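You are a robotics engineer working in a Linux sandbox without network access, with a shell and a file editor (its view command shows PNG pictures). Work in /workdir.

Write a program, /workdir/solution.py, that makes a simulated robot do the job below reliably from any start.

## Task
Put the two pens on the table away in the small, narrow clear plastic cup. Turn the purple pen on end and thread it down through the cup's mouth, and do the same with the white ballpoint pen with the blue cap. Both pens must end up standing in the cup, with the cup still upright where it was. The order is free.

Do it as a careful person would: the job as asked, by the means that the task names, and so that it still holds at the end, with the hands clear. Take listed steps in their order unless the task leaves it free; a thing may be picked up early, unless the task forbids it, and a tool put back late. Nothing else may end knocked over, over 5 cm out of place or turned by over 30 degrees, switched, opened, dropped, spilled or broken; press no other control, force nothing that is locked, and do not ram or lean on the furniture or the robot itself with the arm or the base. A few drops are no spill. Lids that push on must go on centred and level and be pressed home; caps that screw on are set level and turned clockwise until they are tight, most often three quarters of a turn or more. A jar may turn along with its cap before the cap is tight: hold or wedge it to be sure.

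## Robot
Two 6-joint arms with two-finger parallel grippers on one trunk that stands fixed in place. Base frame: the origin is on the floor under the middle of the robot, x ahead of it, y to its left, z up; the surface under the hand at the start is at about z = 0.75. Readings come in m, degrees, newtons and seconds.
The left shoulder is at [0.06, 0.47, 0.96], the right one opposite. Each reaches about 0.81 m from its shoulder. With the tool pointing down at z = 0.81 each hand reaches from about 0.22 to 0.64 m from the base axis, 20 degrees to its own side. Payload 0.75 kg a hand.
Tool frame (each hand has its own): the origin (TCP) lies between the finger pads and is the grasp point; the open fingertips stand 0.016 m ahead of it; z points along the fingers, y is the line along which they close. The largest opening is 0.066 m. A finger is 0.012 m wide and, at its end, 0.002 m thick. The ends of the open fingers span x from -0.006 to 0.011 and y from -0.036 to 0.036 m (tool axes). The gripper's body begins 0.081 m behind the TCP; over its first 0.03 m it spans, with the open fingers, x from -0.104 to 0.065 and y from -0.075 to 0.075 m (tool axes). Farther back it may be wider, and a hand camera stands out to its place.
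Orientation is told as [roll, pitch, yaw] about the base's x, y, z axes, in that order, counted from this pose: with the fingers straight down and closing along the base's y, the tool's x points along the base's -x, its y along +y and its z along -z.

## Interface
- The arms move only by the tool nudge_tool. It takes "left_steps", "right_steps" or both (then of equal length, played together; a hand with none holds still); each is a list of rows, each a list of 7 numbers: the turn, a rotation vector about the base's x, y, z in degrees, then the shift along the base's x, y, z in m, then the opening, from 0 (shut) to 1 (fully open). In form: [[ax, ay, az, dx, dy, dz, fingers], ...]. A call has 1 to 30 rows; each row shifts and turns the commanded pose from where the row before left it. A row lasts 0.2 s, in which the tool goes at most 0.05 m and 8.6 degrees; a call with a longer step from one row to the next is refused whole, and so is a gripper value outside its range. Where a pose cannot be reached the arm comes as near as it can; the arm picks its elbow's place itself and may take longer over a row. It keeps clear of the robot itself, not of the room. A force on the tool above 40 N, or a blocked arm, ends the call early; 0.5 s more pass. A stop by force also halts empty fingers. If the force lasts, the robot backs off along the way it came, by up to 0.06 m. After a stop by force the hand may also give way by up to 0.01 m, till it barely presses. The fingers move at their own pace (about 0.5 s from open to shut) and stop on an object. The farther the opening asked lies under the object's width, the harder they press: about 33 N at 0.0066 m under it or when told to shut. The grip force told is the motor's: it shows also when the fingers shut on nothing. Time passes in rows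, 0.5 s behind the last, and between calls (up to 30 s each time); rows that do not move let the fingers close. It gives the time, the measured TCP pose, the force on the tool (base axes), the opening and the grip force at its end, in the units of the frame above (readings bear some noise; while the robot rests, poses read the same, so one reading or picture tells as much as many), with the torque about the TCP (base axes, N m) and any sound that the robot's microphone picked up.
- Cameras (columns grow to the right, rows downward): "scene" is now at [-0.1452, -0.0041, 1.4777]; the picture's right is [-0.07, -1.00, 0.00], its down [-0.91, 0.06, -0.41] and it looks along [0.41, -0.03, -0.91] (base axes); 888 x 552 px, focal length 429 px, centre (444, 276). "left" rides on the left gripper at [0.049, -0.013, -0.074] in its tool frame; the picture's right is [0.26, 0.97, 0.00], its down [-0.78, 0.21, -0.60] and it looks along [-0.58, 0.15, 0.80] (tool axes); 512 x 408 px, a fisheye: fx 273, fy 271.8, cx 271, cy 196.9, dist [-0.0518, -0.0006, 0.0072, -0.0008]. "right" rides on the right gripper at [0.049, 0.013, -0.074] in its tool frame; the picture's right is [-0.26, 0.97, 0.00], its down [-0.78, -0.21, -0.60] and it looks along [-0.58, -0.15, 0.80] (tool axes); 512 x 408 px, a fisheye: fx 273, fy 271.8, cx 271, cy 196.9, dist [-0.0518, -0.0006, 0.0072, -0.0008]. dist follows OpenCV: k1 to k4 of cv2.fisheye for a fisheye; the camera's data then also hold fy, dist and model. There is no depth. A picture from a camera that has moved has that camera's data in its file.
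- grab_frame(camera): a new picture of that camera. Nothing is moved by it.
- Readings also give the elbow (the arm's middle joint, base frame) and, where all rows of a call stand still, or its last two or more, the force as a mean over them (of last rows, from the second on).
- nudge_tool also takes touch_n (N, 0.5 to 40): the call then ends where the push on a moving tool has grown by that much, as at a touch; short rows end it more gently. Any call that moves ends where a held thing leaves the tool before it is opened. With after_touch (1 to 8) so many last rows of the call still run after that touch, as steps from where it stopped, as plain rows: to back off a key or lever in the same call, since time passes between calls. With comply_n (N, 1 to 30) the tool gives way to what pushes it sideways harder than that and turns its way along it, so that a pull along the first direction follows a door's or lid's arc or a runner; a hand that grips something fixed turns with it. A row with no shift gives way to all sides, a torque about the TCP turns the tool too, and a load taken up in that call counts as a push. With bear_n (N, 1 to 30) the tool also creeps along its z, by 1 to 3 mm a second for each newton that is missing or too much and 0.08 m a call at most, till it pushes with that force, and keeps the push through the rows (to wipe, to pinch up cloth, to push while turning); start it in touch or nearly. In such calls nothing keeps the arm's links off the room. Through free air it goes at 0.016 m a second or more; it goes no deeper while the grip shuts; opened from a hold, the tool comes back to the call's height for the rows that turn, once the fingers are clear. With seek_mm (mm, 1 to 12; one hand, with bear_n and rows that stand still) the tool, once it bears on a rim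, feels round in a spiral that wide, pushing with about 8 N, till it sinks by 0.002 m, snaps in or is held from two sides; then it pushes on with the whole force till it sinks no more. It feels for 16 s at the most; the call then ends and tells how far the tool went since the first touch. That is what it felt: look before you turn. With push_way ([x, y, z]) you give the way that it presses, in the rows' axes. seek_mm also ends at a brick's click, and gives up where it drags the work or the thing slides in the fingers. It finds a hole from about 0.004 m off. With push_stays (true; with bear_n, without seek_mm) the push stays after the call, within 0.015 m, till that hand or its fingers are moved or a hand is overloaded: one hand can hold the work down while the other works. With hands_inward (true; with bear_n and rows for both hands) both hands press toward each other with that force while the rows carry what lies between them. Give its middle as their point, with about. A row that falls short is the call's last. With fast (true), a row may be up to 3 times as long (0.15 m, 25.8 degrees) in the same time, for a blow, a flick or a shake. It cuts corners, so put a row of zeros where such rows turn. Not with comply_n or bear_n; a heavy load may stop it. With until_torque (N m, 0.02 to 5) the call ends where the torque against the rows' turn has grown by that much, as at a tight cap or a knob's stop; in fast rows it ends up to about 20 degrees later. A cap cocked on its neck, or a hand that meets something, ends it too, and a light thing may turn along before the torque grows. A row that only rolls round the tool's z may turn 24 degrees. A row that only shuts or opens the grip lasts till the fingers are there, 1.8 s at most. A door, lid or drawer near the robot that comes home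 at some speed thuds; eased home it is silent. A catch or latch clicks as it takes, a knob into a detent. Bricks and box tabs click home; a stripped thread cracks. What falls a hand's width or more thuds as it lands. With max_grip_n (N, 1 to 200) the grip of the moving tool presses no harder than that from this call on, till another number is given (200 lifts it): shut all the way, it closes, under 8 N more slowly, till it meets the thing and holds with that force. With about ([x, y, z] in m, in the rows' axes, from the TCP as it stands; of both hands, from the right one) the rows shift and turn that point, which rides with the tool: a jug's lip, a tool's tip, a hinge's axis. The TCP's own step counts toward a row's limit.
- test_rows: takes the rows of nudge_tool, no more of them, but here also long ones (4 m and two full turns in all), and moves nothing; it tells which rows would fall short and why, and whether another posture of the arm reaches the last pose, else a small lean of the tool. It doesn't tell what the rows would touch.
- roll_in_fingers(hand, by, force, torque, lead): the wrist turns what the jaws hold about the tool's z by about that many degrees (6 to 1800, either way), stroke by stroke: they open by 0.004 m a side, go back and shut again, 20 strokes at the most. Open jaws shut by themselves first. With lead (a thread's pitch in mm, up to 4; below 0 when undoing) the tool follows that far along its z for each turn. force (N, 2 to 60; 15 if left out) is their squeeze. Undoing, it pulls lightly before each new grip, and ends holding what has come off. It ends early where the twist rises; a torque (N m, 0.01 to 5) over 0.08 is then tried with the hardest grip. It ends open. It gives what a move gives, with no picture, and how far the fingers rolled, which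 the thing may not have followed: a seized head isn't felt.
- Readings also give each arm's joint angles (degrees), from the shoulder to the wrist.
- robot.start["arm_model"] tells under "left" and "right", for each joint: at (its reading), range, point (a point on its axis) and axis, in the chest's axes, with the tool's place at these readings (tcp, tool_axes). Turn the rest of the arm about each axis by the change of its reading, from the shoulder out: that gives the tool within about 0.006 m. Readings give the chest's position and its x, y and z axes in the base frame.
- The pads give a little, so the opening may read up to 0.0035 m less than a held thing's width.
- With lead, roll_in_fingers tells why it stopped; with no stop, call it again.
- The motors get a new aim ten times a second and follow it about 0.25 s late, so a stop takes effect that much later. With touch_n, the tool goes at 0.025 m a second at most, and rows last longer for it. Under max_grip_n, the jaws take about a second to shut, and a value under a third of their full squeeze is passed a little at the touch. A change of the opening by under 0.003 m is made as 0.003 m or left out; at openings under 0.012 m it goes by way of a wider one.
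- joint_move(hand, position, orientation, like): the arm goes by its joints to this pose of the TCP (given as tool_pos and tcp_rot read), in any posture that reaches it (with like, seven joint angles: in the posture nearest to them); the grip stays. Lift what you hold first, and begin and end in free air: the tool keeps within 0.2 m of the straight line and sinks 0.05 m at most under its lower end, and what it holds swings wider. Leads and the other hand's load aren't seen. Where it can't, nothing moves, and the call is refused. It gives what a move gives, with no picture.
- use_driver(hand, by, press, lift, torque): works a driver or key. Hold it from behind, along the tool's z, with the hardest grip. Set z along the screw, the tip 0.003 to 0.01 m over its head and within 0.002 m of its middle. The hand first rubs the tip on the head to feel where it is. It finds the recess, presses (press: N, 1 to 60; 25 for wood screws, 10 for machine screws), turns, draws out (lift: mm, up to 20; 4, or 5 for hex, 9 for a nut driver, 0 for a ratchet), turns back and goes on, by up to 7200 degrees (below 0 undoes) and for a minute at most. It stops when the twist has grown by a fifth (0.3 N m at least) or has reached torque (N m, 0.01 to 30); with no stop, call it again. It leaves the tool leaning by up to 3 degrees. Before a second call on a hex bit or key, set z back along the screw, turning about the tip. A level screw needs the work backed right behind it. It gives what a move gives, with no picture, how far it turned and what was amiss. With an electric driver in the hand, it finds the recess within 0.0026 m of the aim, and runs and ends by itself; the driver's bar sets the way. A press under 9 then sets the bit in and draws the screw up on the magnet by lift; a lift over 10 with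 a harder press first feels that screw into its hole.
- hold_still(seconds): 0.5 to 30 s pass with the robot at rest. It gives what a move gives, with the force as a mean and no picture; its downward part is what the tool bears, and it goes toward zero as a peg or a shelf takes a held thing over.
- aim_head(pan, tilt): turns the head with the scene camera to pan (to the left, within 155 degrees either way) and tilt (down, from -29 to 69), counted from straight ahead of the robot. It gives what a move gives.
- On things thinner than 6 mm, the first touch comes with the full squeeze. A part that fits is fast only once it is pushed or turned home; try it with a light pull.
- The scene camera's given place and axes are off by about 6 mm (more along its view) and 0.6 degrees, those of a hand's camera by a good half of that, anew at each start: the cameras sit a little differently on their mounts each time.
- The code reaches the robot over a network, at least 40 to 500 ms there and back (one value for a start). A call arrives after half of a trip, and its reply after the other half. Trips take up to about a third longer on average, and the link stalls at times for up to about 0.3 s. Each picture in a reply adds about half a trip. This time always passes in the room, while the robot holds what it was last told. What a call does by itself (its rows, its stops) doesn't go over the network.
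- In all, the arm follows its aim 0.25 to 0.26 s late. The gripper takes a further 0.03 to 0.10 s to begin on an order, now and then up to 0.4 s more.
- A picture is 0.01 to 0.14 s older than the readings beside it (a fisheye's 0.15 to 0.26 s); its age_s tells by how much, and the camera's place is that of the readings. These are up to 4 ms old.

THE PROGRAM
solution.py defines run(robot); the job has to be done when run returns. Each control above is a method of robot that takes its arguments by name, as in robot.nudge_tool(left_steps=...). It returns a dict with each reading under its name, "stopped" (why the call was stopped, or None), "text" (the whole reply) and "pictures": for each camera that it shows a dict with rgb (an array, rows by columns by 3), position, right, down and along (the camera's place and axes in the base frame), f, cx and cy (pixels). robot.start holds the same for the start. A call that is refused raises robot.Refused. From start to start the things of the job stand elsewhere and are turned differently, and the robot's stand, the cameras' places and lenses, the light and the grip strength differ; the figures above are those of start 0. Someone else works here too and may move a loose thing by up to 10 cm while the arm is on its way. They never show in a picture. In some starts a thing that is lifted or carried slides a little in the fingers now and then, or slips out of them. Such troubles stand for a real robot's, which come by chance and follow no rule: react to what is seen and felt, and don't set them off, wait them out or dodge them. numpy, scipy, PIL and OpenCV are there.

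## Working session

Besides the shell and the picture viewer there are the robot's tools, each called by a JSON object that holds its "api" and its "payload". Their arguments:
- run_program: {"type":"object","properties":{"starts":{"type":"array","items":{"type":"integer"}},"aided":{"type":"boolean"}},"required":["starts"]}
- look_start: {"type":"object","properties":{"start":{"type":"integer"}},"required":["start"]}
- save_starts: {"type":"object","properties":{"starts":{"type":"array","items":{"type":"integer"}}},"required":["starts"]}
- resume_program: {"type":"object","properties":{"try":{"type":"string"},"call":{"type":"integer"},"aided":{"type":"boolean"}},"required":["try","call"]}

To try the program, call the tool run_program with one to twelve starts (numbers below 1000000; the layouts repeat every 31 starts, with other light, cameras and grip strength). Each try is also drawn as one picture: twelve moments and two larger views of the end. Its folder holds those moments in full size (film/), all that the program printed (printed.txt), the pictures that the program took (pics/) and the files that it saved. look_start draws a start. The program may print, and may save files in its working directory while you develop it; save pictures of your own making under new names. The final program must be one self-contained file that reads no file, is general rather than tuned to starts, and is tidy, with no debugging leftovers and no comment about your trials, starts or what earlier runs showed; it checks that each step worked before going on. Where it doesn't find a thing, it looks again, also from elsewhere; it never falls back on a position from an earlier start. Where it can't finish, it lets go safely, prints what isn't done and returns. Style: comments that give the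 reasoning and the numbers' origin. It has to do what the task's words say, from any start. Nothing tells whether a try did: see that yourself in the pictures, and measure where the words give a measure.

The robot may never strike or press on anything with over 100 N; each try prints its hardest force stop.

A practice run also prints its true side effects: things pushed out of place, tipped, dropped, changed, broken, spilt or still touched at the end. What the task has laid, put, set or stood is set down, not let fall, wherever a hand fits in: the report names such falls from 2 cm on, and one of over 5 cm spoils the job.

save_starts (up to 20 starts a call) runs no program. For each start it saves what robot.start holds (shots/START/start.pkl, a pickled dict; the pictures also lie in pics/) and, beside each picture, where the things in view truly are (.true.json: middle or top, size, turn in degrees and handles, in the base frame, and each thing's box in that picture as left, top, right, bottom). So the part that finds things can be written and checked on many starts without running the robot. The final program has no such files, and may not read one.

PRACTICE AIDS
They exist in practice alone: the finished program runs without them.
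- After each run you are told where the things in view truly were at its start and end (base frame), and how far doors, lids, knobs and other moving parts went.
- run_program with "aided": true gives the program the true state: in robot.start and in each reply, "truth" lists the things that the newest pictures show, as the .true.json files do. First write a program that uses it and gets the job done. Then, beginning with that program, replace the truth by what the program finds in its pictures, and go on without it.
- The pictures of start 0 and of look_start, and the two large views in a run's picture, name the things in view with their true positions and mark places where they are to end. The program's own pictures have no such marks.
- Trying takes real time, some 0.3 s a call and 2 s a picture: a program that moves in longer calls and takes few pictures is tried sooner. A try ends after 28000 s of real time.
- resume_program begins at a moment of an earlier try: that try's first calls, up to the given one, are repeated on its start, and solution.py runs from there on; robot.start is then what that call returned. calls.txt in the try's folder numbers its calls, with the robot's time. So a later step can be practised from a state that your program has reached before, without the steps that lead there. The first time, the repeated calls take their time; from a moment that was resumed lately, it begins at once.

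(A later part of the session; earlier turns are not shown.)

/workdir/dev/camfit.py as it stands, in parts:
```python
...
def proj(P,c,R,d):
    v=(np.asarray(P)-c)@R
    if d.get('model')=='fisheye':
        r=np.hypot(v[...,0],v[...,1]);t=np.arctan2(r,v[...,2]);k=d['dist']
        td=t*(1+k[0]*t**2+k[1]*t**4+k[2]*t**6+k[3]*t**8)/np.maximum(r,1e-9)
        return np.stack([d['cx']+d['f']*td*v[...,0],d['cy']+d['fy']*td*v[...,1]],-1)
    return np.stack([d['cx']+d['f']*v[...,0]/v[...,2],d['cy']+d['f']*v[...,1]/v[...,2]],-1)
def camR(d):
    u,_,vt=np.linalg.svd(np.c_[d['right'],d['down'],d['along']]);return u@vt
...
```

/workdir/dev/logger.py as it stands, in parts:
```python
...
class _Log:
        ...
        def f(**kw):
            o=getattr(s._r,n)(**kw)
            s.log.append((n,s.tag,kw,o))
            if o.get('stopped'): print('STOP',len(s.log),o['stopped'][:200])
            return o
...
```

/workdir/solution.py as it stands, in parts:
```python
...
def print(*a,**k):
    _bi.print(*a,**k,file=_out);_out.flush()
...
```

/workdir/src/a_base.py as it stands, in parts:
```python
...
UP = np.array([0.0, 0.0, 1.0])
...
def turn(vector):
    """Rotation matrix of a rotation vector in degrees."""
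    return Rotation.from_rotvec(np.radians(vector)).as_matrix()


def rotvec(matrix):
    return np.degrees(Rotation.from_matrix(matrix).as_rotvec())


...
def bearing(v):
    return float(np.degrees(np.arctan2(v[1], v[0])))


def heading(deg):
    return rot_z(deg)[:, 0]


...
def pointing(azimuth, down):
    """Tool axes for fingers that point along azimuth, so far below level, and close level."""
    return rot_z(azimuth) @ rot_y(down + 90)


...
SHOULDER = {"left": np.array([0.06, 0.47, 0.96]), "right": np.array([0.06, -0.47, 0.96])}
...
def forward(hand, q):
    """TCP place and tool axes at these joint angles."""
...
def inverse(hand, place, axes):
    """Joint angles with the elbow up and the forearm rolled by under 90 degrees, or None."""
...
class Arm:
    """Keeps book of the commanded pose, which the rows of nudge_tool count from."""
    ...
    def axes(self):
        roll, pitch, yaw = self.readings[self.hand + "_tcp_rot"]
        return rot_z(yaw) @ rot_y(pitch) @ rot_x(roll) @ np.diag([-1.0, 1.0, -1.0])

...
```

```bash
cd /workdir; for s in 1 5 14 28; do echo == $s; sed "s/'//g; s/(purple, /P/; s/(white, /W/; s/(cup, /C/" runs/007_start$s/out.txt | grep -v '^gap\|^err' | cut -c1-130; done
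```

```text
== 1
white touch z 0.7665 [-2.9  2.1 11.9] 4.8
above P[0.331, -0.114, 0.757], 0) W[0.505, 0.04, 0.912], 76) C[0.523, 0.035, 0.788], 0)
above P[0.331, -0.114, 0.757], 0) W[0.519, 0.033, 0.917], 88) C[0.523, 0.035, 0.788], 0)
in P[0.331, -0.114, 0.757], 0) W[0.518, 0.038, 0.888], 90) C[0.523, 0.035, 0.788], 0)
in P[0.331, -0.114, 0.757], 0) W[0.518, 0.037, 0.856], 90) C[0.523, 0.035, 0.788], 0)
in P[0.331, -0.114, 0.757], 0) W[0.517, 0.037, 0.827], 89) C[0.523, 0.035, 0.788], 0)
released P[0.331, -0.114, 0.757], 0) W[0.517, 0.04, 0.827], 90) C[0.523, 0.035, 0.788], 0)
after P[0.331, -0.114, 0.757], 0) W[0.517, 0.04, 0.826], 90) C[0.523, 0.035, 0.788], 0)
== 5
purple touch z 0.7635 [-1.6 -3.8 12.5] 4.2
above P[0.559, -0.008, 0.925], 82) W[0.404, 0.211, 0.755], 0) C[0.569, 0.004, 0.788], 0)
above P[0.567, 0.0, 0.91], 89) W[0.404, 0.211, 0.755], 0) C[0.569, 0.004, 0.788], 0)
in P[0.567, 0.001, 0.888], 90) W[0.404, 0.211, 0.755], 0) C[0.569, 0.004, 0.788], 0)
in P[0.567, 0.0, 0.858], 90) W[0.404, 0.211, 0.755], 0) C[0.569, 0.004, 0.788], 0)
in P[0.567, 0.002, 0.829], 90) W[0.404, 0.211, 0.755], 0) C[0.569, 0.004, 0.788], 0)
released P[0.567, 0.002, 0.826], 90) W[0.404, 0.211, 0.755], 0) C[0.569, 0.004, 0.788], 0)
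after P[0.567, 0.002, 0.826], 90) W[0.404, 0.211, 0.755], 0) C[0.569, 0.004, 0.788], 0)
white touch z 0.766 [-5.1  4.2 13.4] 5.8
above P[0.567, 0.002, 0.826], 90) W[0.561, 0.023, 0.917], 82) C[0.569, 0.004, 0.788], 0)
above P[0.569, 0.001, 0.827], 89) W[0.561, 0.013, 0.917], 91) C[0.569, 0.004, 0.788], 0)
in P[0.569, 0.001, 0.827], 89) W[0.561, 0.012, 0.888], 91) C[0.569, 0.004, 0.788], 0)
in P[0.568, 0.001, 0.826], 90) W[0.56, 0.013, 0.856], 90) C[0.569, 0.004, 0.788], 0)
in P[0.568, 0.0, 0.826], 90) W[0.561, 0.012, 0.83], 90) C[0.566, 0.006, 0.788], 0)
released P[0.568, 0.0, 0.826], 90) W[0.56, 0.011, 0.826], 90) C[0.566, 0.006, 0.788], 0)
after P[0.568, 0.0, 0.826], 90) W[0.56, 0.011, 0.826], 90) C[0.566, 0.006, 0.788], 0)
== 14
purple touch z 0.7662 [-3.6 -5.5 13. ] 4.9
above P[0.455, -0.094, 0.925], 87) W[0.331, 0.15, 0.755], 0) C[0.447, -0.078, 0.788], 0)
above P[0.444, -0.082, 0.918], 90) W[0.331, 0.15, 0.755], 0) C[0.447, -0.078, 0.788], 0)
in P[0.445, -0.081, 0.888], 90) W[0.331, 0.15, 0.755], 0) C[0.447, -0.078, 0.788], 0)
in P[0.445, -0.082, 0.855], 90) W[0.331, 0.15, 0.755], 0) C[0.447, -0.078, 0.788], 0)
in P[0.445, -0.083, 0.83], 90) W[0.331, 0.15, 0.755], 0) C[0.447, -0.078, 0.788], 0)
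released P[0.447, -0.085, 0.827], 90) W[0.331, 0.15, 0.755], 0) C[0.447, -0.078, 0.788], 0)
after P[0.448, -0.086, 0.826], 90) W[0.331, 0.15, 0.755], 0) C[0.447, -0.078, 0.788], 0)
white touch z 0.7655 [ 1.6 -1.9 16.1] 4.6
above P[0.448, -0.086, 0.826], 90) W[0.439, -0.068, 0.918], 88) C[0.447, -0.078, 0.788], 0)
above P[0.448, -0.086, 0.826], 90) W[0.441, -0.068, 0.917], 90) C[0.447, -0.078, 0.788], 0)
in P[0.448, -0.086, 0.826], 90) W[0.439, -0.069, 0.888], 91) C[0.447, -0.078, 0.788], 0)
in P[0.448, -0.086, 0.826], 90) W[0.439, -0.067, 0.857], 91) C[0.447, -0.078, 0.788], 0)
in P[0.446, -0.084, 0.826], 90) W[0.44, -0.068, 0.827], 90) C[0.445, -0.076, 0.788], 0)
released P[0.446, -0.084, 0.826], 90) W[0.441, -0.065, 0.827], 92) C[0.445, -0.076, 0.788], 0)
after P[0.446, -0.084, 0.826], 90) W[0.439, -0.07, 0.826], 90) C[0.445, -0.076, 0.788], 0)
== 28
white touch z 0.7673 [ 3.2 -3.3 13.4] 5.7
above P[0.37, -0.052, 0.757], 0) W[0.516, 0.099, 0.927], 88) C[0.521, 0.091, 0.788], 0)
above P[0.37, -0.052, 0.757], 0) W[0.519, 0.096, 0.914], 89) C[0.521, 0.091, 0.788], 0)
in P[0.37, -0.052, 0.757], 0) W[0.517, 0.096, 0.884], 90) C[0.521, 0.091, 0.788], 0)
in P[0.37, -0.052, 0.757], 0) W[0.519, 0.095, 0.856], 90) C[0.521, 0.091, 0.788], 0)
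in P[0.37, -0.052, 0.757], 0) W[0.519, 0.095, 0.831], 89) C[0.521, 0.091, 0.788], 0)
released P[0.37, -0.052, 0.757], 0) W[0.52, 0.096, 0.826], 90) C[0.521, 0.091, 0.788], 0)
after P[0.37, -0.052, 0.757], 0) W[0.52, 0.096, 0.826], 90) C[0.521, 0.091, 0.788], 0)
purple touch z 0.7671 [-1.5 -3.1 16.7] 6.4
above P[0.502, 0.077, 0.917], 76) W[0.52, 0.096, 0.826], 90) C[0.521, 0.091, 0.788], 0)
above P[0.513, 0.082, 0.917], 91) W[0.52, 0.096, 0.826], 90) C[0.521, 0.091, 0.788], 0)
in P[0.513, 0.082, 0.888], 91) W[0.52, 0.096, 0.827], 90) C[0.521, 0.091, 0.788], 0)
in P[0.514, 0.082, 0.857], 90) W[0.518, 0.096, 0.827], 90) C[0.519, 0.089, 0.788], 0)
in P[0.513, 0.082, 0.829], 90) W[0.518, 0.094, 0.826], 90) C[0.519, 0.089, 0.788], 0)
released P[0.512, 0.084, 0.826], 90) W[0.518, 0.095, 0.826], 90) C[0.519, 0.089, 0.788], 0)
after P[0.512, 0.084, 0.826], 90) W[0.518, 0.095, 0.826], 90) C[0.519, 0.089, 0.788], 0)
```

View /workdir/runs/007_start5/film.png

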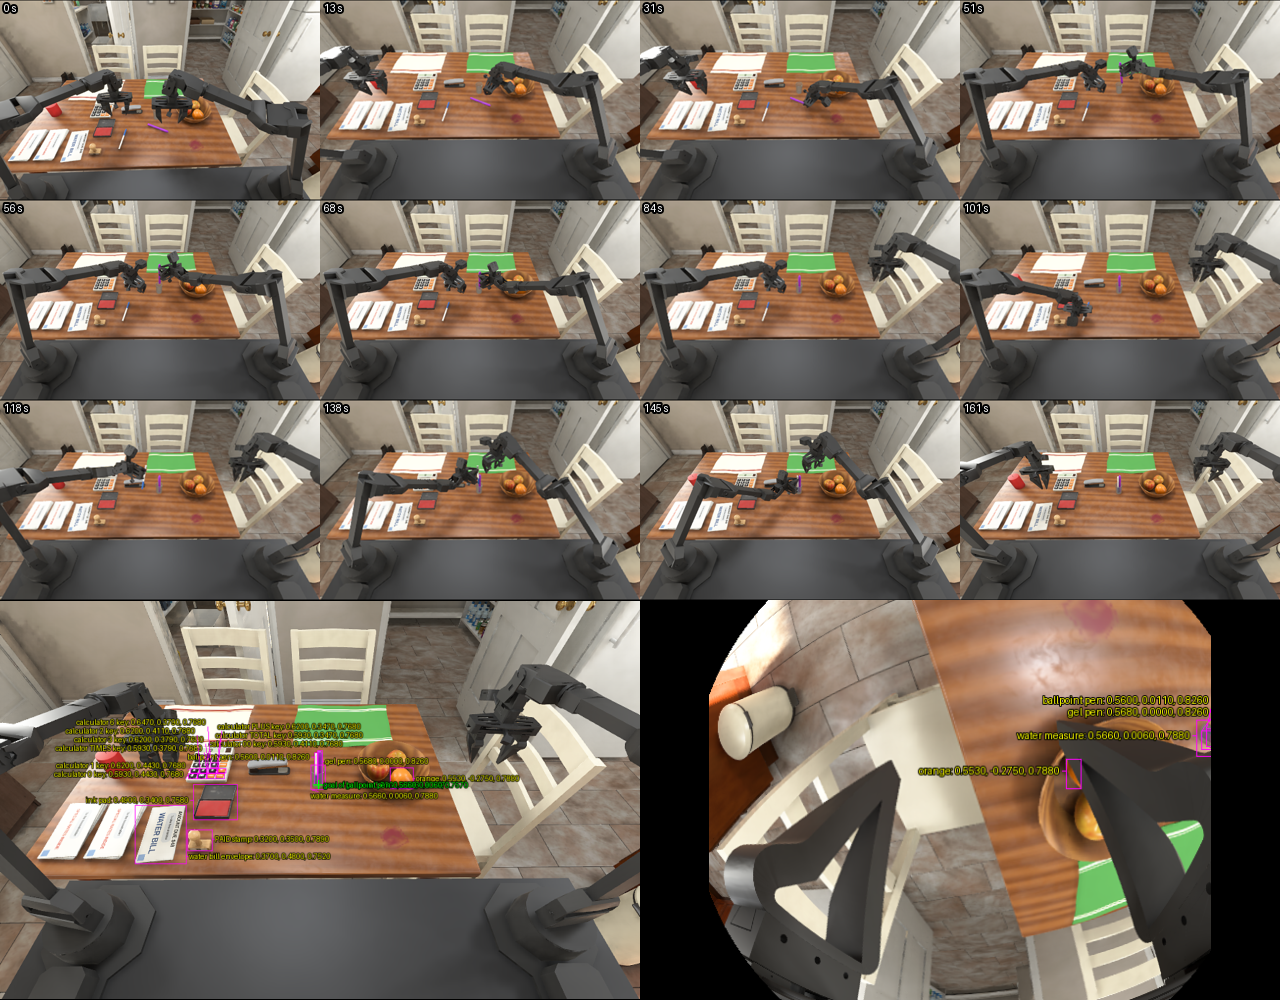

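```bash
cd /workdir && ls -l --time-style=full-iso runs/007*/log.pkl runs/007*/solution.py | awk '{print $7,$9}' | cut -c1-8,19-; cat > dev/lg.py <<'EOF'
import pickle,glob,sys,numpy as np
from PIL import Image,ImageDraw
def load(run):
    return pickle.load(open(f'/workdir/runs/{run}/log.pkl','rb'))
def frames(run):
    s,log=load(run)
    for i,(n,tag,kw,o) in enumerate(log):
        if n=='grab_frame': yield i+1,tag,kw['camera'],o
def montage(ims,cols,path='/workdir/pics/a.png',labels=None,scale=1):
    ims=[Image.fromarray(np.ascontiguousarray(i)) if isinstance(i,np.ndarray) else i for i in ims]
    if scale!=1: ims=[i.resize((int(i.width*scale),int(i.height*scale)),Image.BICUBIC) for i in ims]
    w=max(i.width for i in ims);h=max(i.height for i in ims)
    W=Image.new('RGB',(w*cols,h*((len(ims)+cols-1)//cols)));D=ImageDraw.Draw(W)
    for k,i in enumerate(ims):
        W.paste(i,((k%cols)*w,(k//cols)*h))
        if labels: D.text(((k%cols)*w+2,(k//cols)*h+h-12),str(labels[k]),fill=(0,255,0))
    W.save(path)
EOF
cd dev; python3 -c "
from lg import *
s,log=load('007_start1')
for n,t,kw,o in log[-22:]:
    if n=='nudge_tool': print(o['left_joint angles'],o['left_tool_pos'])
ims=[]
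for r in ['007_start1','007_start14','007_start28']:
    for i,tag,cam,o in frames(r):
        if tag in ('hover1 white','hover2 white','down white','held white'): ims.append(o['pictures'][cam]['rgb'][:300,60:460])
montage(ims,4)
"
```

```text
22:02:06 runs/007_start1/log.pkl
21:57:40 runs/007_start1/solution.py
22:07:32 runs/007_start14/log.pkl
21:57:36 runs/007_start14/solution.py
22:09:38 runs/007_start28/log.pkl
21:57:38 runs/007_start28/solution.py
22:07:07 runs/007_start5/log.pkl
21:57:37 runs/007_start5/solution.py
[41.0, 26.6, 0.0, 101.1, -6.0, -24.2, 4.9] [0.5213, 0.0571, 0.9712]
[41.0, 26.6, 0.0, 101.4, -6.0, -24.6, 4.9] [0.5205, 0.058, 0.9707]
[41.0, 26.6, 0.0, 101.4, -5.8, -24.8, 4.8] [0.5211, 0.058, 0.9716]
[41.0, 26.5, 0.0, 101.4, -5.3, -25.2, 4.4] [0.5216, 0.0582, 0.9728]
[41.0, 29.0, 0.0, 102.4, -4.5, -29.8, 3.5] [0.5213, 0.0584, 0.9546]
[41.1, 30.4, 0.0, 102.7, -4.5, -30.4, 3.1] [0.5196, 0.0582, 0.9402]
[41.1, 34.2, 0.0, 103.0, -4.2, -34.4, 2.8] [0.5185, 0.0588, 0.9094]
[41.1, 34.5, 0.0, 103.0, -4.2, -34.4, 2.8] [0.5185, 0.0588, 0.9062]
[41.1, 34.6, 0.0, 102.5, -4.2, -33.9, 2.8] [0.5201, 0.0573, 0.9079]
[41.1, 38.3, 0.0, 102.2, -4.0, -36.9, 2.5] [0.5196, 0.0578, 0.8794]
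[41.1, 38.4, 0.0, 102.1, -4.0, -37.0, 2.5] [0.5199, 0.0575, 0.8796]
[41.1, 33.3, 0.0, 114.0, -3.9, -42.4, 2.3] [0.4835, 0.0892, 0.8741]
[41.0, 12.1, 0.0, 118.1, -6.0, -26.1, 4.7] [0.4644, 0.1064, 0.9989]
```

View /workdir/pics/a.png

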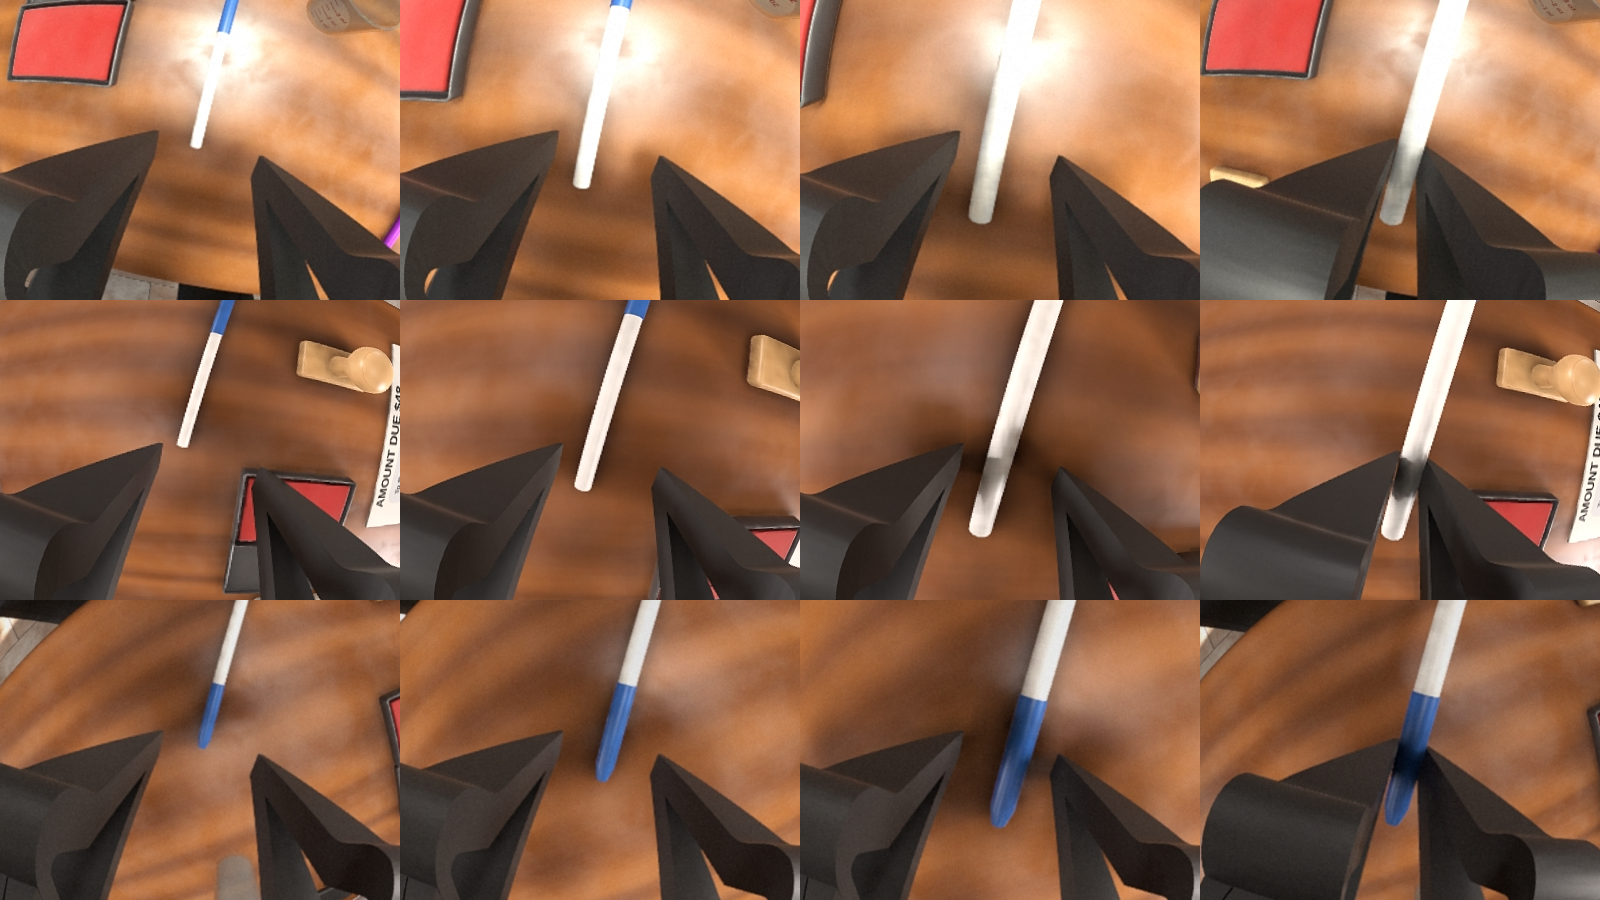

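```bash
cd /workdir/dev; python3 -c "
from lg import *
exec(open('../src/a_base.py').read())
s,log=load('007_start1')
a=Arm(None,'left',s);p,R=a.aim,a.aim_axes
for n,t,kw,o in log:
    for r in kw.get('left_steps',[]): p=p+r[3:6];R=turn(np.array(r[:3]))@R
q=inverse('left',p,R);print(p,q,forward('left',q)[0],rotvec(forward('left',q)[1]@R.T))
c=np.array([.523,.035,0]);az=bearing(c-SHOULDER['left']);b=c+.973*UP-.152*heading(az)+.04*UP;q1=inverse('left',b,pointing(az,55));print(q1)
ims=[];sc=[]
for r in ['007_start1','007_start5','007_start14','007_start28']:
    fr=list(frames(r))
    pick=[f for f in fr if f[1]=='above white'][2:4]+[f for f in fr if f[1]=='in white'][4:6]
    for i,tag,cam,o in pick:
        im=o['pictures'][cam]['rgb']
        if cam=='scene':
            b=[t for t in o['truth'] if t['name']=='water measure'][0]['box'];x=(b[0]+b[2])//2;y=b[3]
            im=np.array(Image.fromarray(im[y-125:y+10,x-40:x+40]).resize((190,320),Image.BICUBIC))
        else: im=im[88:,170:360][::-1,::-1]
        ims.append(im)
montage(ims,8,scale=1.1)
"
```

```text
Traceback (most recent call last):
  File "<string>", line 8, in <module>
    q=inverse('left',p,R);print(p,q,forward('left',q)[0],rotvec(forward('left',q)[1]@R.T))
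                                    ~~~~~~~^^^^^^^^^^
  File "<string>", line 99, in forward
TypeError: 'NoneType' object is not subscriptable
```

View /workdir/pics/a.png

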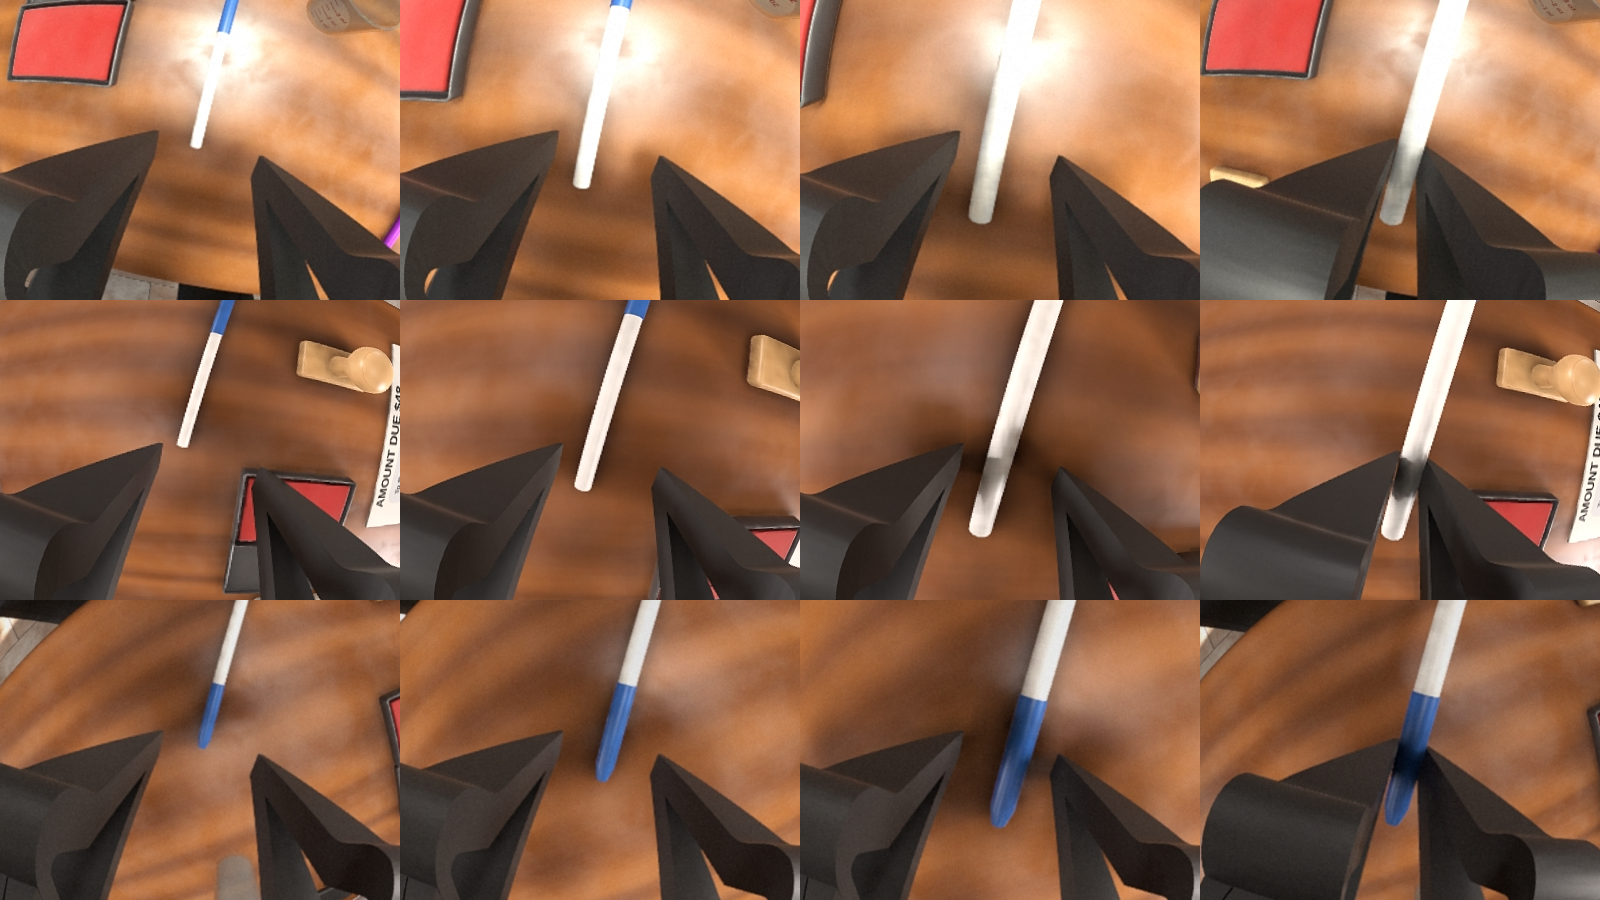

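```bash
cd /workdir/dev; python3 -c "
from lg import *
exec(open('../src/a_base.py').read())
np.set_printoptions(precision=4,suppress=True,linewidth=200)
s,log=load('007_start1')
a=Arm(None,'left',s);p,R=a.aim,a.aim_axes
for i,(n,t,kw,o) in enumerate(log):
    for r in kw.get('left_steps',[]): p=p+r[3:6];R=turn(np.array(r[:3]))@R
    if 'left_steps' in kw and (i<12 or i%4==0 or i>60):
        a.readings=o;print(i,len(kw['left_steps']),p,(a.place-p)*1000,rotvec(a.axes@R.T),o['left_joint angles'],o['text'][:0])
ims=[];sc=[]
for r in ['007_start1','007_start5','007_start14','007_start28']:
    fr=list(frames(r))
    pick=[f for f in fr if f[1]=='above white'][2:4]+[f for f in fr if f[1]=='in white'][4:6]
    for i,tag,cam,o in pick:
        im=o['pictures'][cam]['rgb']
        if cam=='scene':
            b=[t for t in o['truth'] if t['name']=='water measure'][0]['box'];x=(b[0]+b[2])//2;y=b[3]
            im=np.array(Image.fromarray(im[y-125:y+10,x-40:x+40]).resize((190,320),Image.BICUBIC))
        else: im=im[88:,170:360][::-1,::-1]
        ims.append(im)
montage(ims,8,scale=1.1)
"
```

```text
1 13 [0.33 0.47 1.01] [ 1.2 -2.1  1.7] [-0.6992  0.9006 -0.0945] [-0.1, -15.1, 0.0, 115.4, 0.7, 80.6, -0.3] 
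4 30 [0.4039 0.113  0.877 ] [-0.2162  2.      5.9   ] [1.3781 1.1036 0.5298] [49.0, 29.3, 0.0, 82.7, -8.6, 63.4, -127.1] 
6 4 [0.4039 0.113  0.807 ] [-0.2162  2.2     6.9   ] [1.3781 1.1036 0.5298] [49.0, 35.4, 0.0, 86.6, -9.6, 53.6, -125.2] 
7 3 [0.4041 0.1108 0.8001] [0.8676 2.2    6.2   ] [1.4581 1.1716 0.4559] [49.0, 36.0, 0.0, 87.3, -9.8, 51.2, -125.2] 
9 3 [0.4039 0.113  0.777 ] [-2.1162  2.5     5.2   ] [1.5814 1.3971 0.0586] [49.1, 38.7, 0.0, 87.5, -9.9, 49.7, -124.8] 
10 1 [0.4039 0.113  0.7745] [-2.4162  2.7     5.    ] [1.6806 1.497  0.0733] [49.1, 39.0, 0.0, 87.5, -9.9, 49.5, -124.8] 
11 1 [0.4039 0.113  0.772 ] [-2.3162  2.7     4.7   ] [1.5819 1.4971 0.0572] [49.1, 39.3, 0.0, 87.5, -10.0, 49.1, -124.8] 
12 1 [0.4039 0.113  0.7695] [-2.2162  2.6     4.2   ] [1.5819 1.4971 0.0572] [49.1, 39.7, 0.0, 87.5, -10.0, 48.8, -124.7] 
16 1 [0.4039 0.113  0.7595] [-1.8162  2.      7.2   ] [1.4812 1.2986 0.1437] [49.1, 40.6, 0.0, 87.5, -10.2, 47.7, -124.3] 
20 7 [0.4039 0.113  0.759 ] [-1.8162 -0.8     7.1   ] [ 0.9884  1.0982 -0.0358] [49.3, 40.7, 0.0, 87.5, -10.1, 47.1, -124.3] 
28 4 [0.5139 0.0459 0.9845] [ -3.6784  -0.9112 -22.    ] [23.7097 25.6956 -1.5233] [43.0, 25.4, 0.0, 92.8, 25.7, 2.5, -26.2] 
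36 4 [0.5282 0.0624 1.014 ] [ -6.3341 -14.873  -58.4974] [61.8377 65.2717 -2.6686] [41.8, 28.5, 0.0, 98.3, -6.0, -19.2, 5.2] 
44 2 [0.527  0.0714 1.0328] [ -5.879  -13.3809 -61.2055] [61.9936 65.7684 -2.47  ] [41.0, 26.6, 0.0, 101.4, -5.8, -24.8, 4.8] 
48 5 [0.5242 0.0708 0.9848] [ -4.5744 -12.6021 -44.6472] [60.7771 64.1211 -2.0374] [41.1, 30.4, 0.0, 102.7, -4.5, -30.4, 3.1] 
52 2 [0.5258 0.0693 0.954 ] [ -7.3177 -10.5063 -47.8406] [61.044  64.5556 -2.2524] [41.1, 34.5, 0.0, 103.0, -4.2, -34.4, 2.8] 
56 5 [0.5277 0.0677 0.9285] [ -8.0932  -9.8687 -49.0873] [61.3818 64.9242 -2.253 ] [41.1, 38.3, 0.0, 102.2, -4.0, -36.9, 2.5] 
61 6 [0.4913 0.1019 0.9385] [ -7.7532 -12.705  -64.3873] [62.1899 65.808  -2.5347] [41.1, 33.3, 0.0, 114.0, -3.9, -42.4, 2.3] 
62 5 [0.4694 0.1224 1.0585] [ -4.9891 -16.0468 -59.5873] [61.6935 65.1802 -2.3489] [41.0, 12.1, 0.0, 118.1, -6.0, -26.1, 4.7] Traceback (most recent call last):
  File "<string>", line 18, in <module>
    b=[t for t in o['truth'] if t['name']=='water measure'][0]['box'];x=(b[0]+b[2])//2;y=b[3]
      ~~~~~~~~~~~~~~~~~~~~~~~~~~~~~~~~~~~~~~~~~~~~~~~~~~~~~~~~^^^^^^^
KeyError: 'box'
```

View /workdir/pics/a.png

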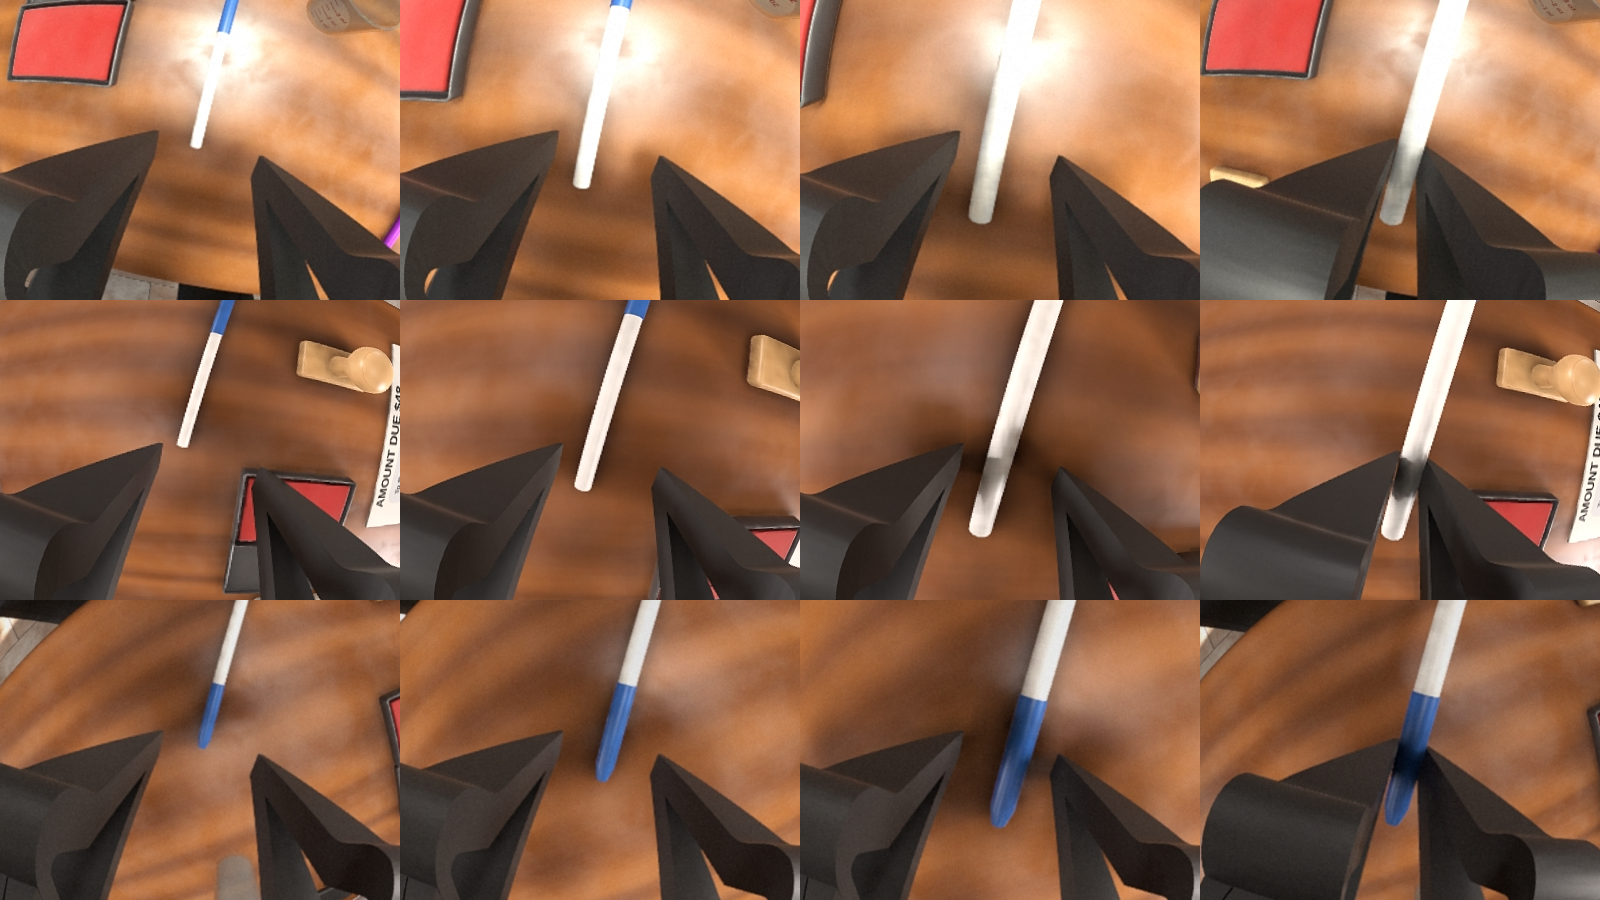

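```bash
cd /workdir/dev; python3 -c "
from lg import *
exec(open('../src/a_base.py').read())
np.set_printoptions(precision=1,suppress=True,linewidth=200)
s,log=load('007_start1')
a=Arm(None,'left',s);p,R=a.aim,a.aim_axes
for i,(n,t,kw,o) in enumerate(log):
    dR=np.eye(3)
    for r in kw.get('left_steps',[]): p=p+r[3:6];R=turn(np.array(r[:3]))@R;dR=turn(np.array(r[:3]))@dR
    if 'left_steps' in kw and 21<i<42:
        a.readings=o;print(i,len(kw['left_steps']),'cmd rot',rotvec(dR),'err',(a.place-p)*1000,rotvec(a.axes@R.T),o['left_joint angles'],o['left_torque'],[l for l in o['text'].split('\n') if not l.startswith(('left_','right_','t:','chest','head','left joints'))])
"
```

```text
23 30 cmd rot [-102.    40.4  102. ] err [-0.1 -2.6 -4.9] [13.8 15.1 -0.7] [43.0, 5.7, 0.0, 112.7, 25.4, 2.3, -25.6] [0.2, 0.4, -0.16] ["left hand out of reach, approached as far as the arm can: row 28 (row 28: the arm can't take that pose from this posture; short by 0.003 m and 6.0 degrees)"]
27 6 cmd rot [-0. -0. -0.] err [ -2.5   0.  -11.5] [13.8 15.5 -0.9] [43.0, 25.2, 0.0, 93.1, 25.0, 2.8, -24.9] [-0.23, -0.27, 0.21] []
28 4 cmd rot [ -9.7 -10.9   0.6] err [ -3.7  -0.9 -22. ] [23.7 25.7 -1.5] [43.0, 25.4, 0.0, 92.8, 25.7, 2.5, -26.2] [0.27, 0.26, -0.19] ["left hand out of reach, approached as far as the arm can: row 1 (row 1: the arm can't take that pose from this posture; short by 0.003 m and 4.0 degrees)"]
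29 4 cmd rot [ -9.8 -10.4   0.7] err [ -2.5  -2.7 -28.8] [32.5 35.4 -1.7] [43.1, 25.4, 0.0, 92.8, 26.5, 1.2, -26.7] [0.27, 0.36, -0.2] ["left hand out of reach, approached as far as the arm can: row 1 (row 1: the arm can't take that pose from this posture; short by 0.003 m and 4.0 degrees)"]
30 4 cmd rot [-9.2 -9.8  0.3] err [ -1.4  -4.3 -35.9] [41.7 45.2 -2.1] [43.1, 25.4, 0.0, 92.8, 27.1, 1.2, -27.1] [0.12, 0.14, -0.11] ["left hand out of reach, approached as far as the arm can: row 1 (row 1: the arm can't take that pose from this posture; short by 0.002 m and 4.0 degrees)"]
31 4 cmd rot [-9.1 -9.9  0.3] err [ -0.2  -6.  -43.2] [50.9 55.1 -2.4] [43.1, 25.4, 0.0, 92.8, 27.4, 1.2, -27.5] [0.05, -0.01, -0.06] ["left hand out of reach, approached as far as the arm can: row 1 (row 1: the arm can't take that pose from this posture; short by 0.002 m and 4.0 degrees)"]
34 4 cmd rot [ -9.6 -10.2   0. ] err [ -6.  -12.4 -48.1] [60.7 65.1 -2.5] [43.1, 25.4, 0.0, 92.9, 27.4, 1.2, -27.5] [0.07, 0.01, -0.07] ["left hand out of reach, approached as far as the arm can: row 1 (row 1: the arm can't take that pose from this posture; short by 0.003 m and 5.0 degrees)"]
35 5 cmd rot [-6.7 -7.1  0. ] err [ -7.1 -14.  -45.8] [60.7 64.8 -2.5] [42.3, 28.5, 0.0, 94.9, -5.3, -14.0, 4.9] [0.33, 0.32, 0.03] []
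36 4 cmd rot [-1.9 -2.1 -0.1] err [ -6.3 -14.9 -58.5] [61.8 65.3 -2.7] [41.8, 28.5, 0.0, 98.3, -6.0, -19.2, 5.2] [0.31, 0.38, 0.07] []
37 4 cmd rot [-1.1 -1.2  0.2] err [ -5.6 -13.7 -69.3] [62.3 66.3 -2.5] [41.8, 27.8, 0.0, 99.2, -5.0, -20.0, 4.2] [0.08, 0.1, 0.06] []
38 4 cmd rot [-0.9 -0.9 -0.1] err [ -4.1 -12.6 -70. ] [62.4 66.2 -2.3] [41.8, 26.9, 0.0, 99.3, -4.3, -20.5, 3.5] [0.03, -0.02, -0.03] []
41 2 cmd rot [-1.4 -1.5  0. ] err [ -6.8 -15.6 -68.5] [62.5 66.1 -2.5] [41.7, 26.6, 0.0, 101.1, -4.5, -23.9, 3.7] [0.27, 0.35, 0.05] []
```

```bash
cd /workdir/dev; python3 -c "
from lg import *
from camfit import proj,camR
ims=[];sc=[]
for r in ['007_start1','007_start5','007_start14','007_start28']:
    fr=list(frames(r))
    pick=[f for f in fr if f[1]=='above white'][2:4]+[f for f in fr if f[1]=='in white'][4:6]
    for i,tag,cam,o in pick:
        d=o['pictures'][cam];im=d['rgb']
        if cam=='scene':
            c=[t for t in o['truth'] if t['name']=='water measure'][0]['centre'];x,y=proj(c,d['position'],camR(d),d).astype(int);y+=20
            im=np.array(Image.fromarray(im[y-125:y+10,x-40:x+40]).resize((190,320),Image.BICUBIC))
        else: im=im[88:,170:360][::-1,::-1]
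        ims.append(im)
montage(ims,8,scale=1.1)
" && echo ok
```

```text
ok
```

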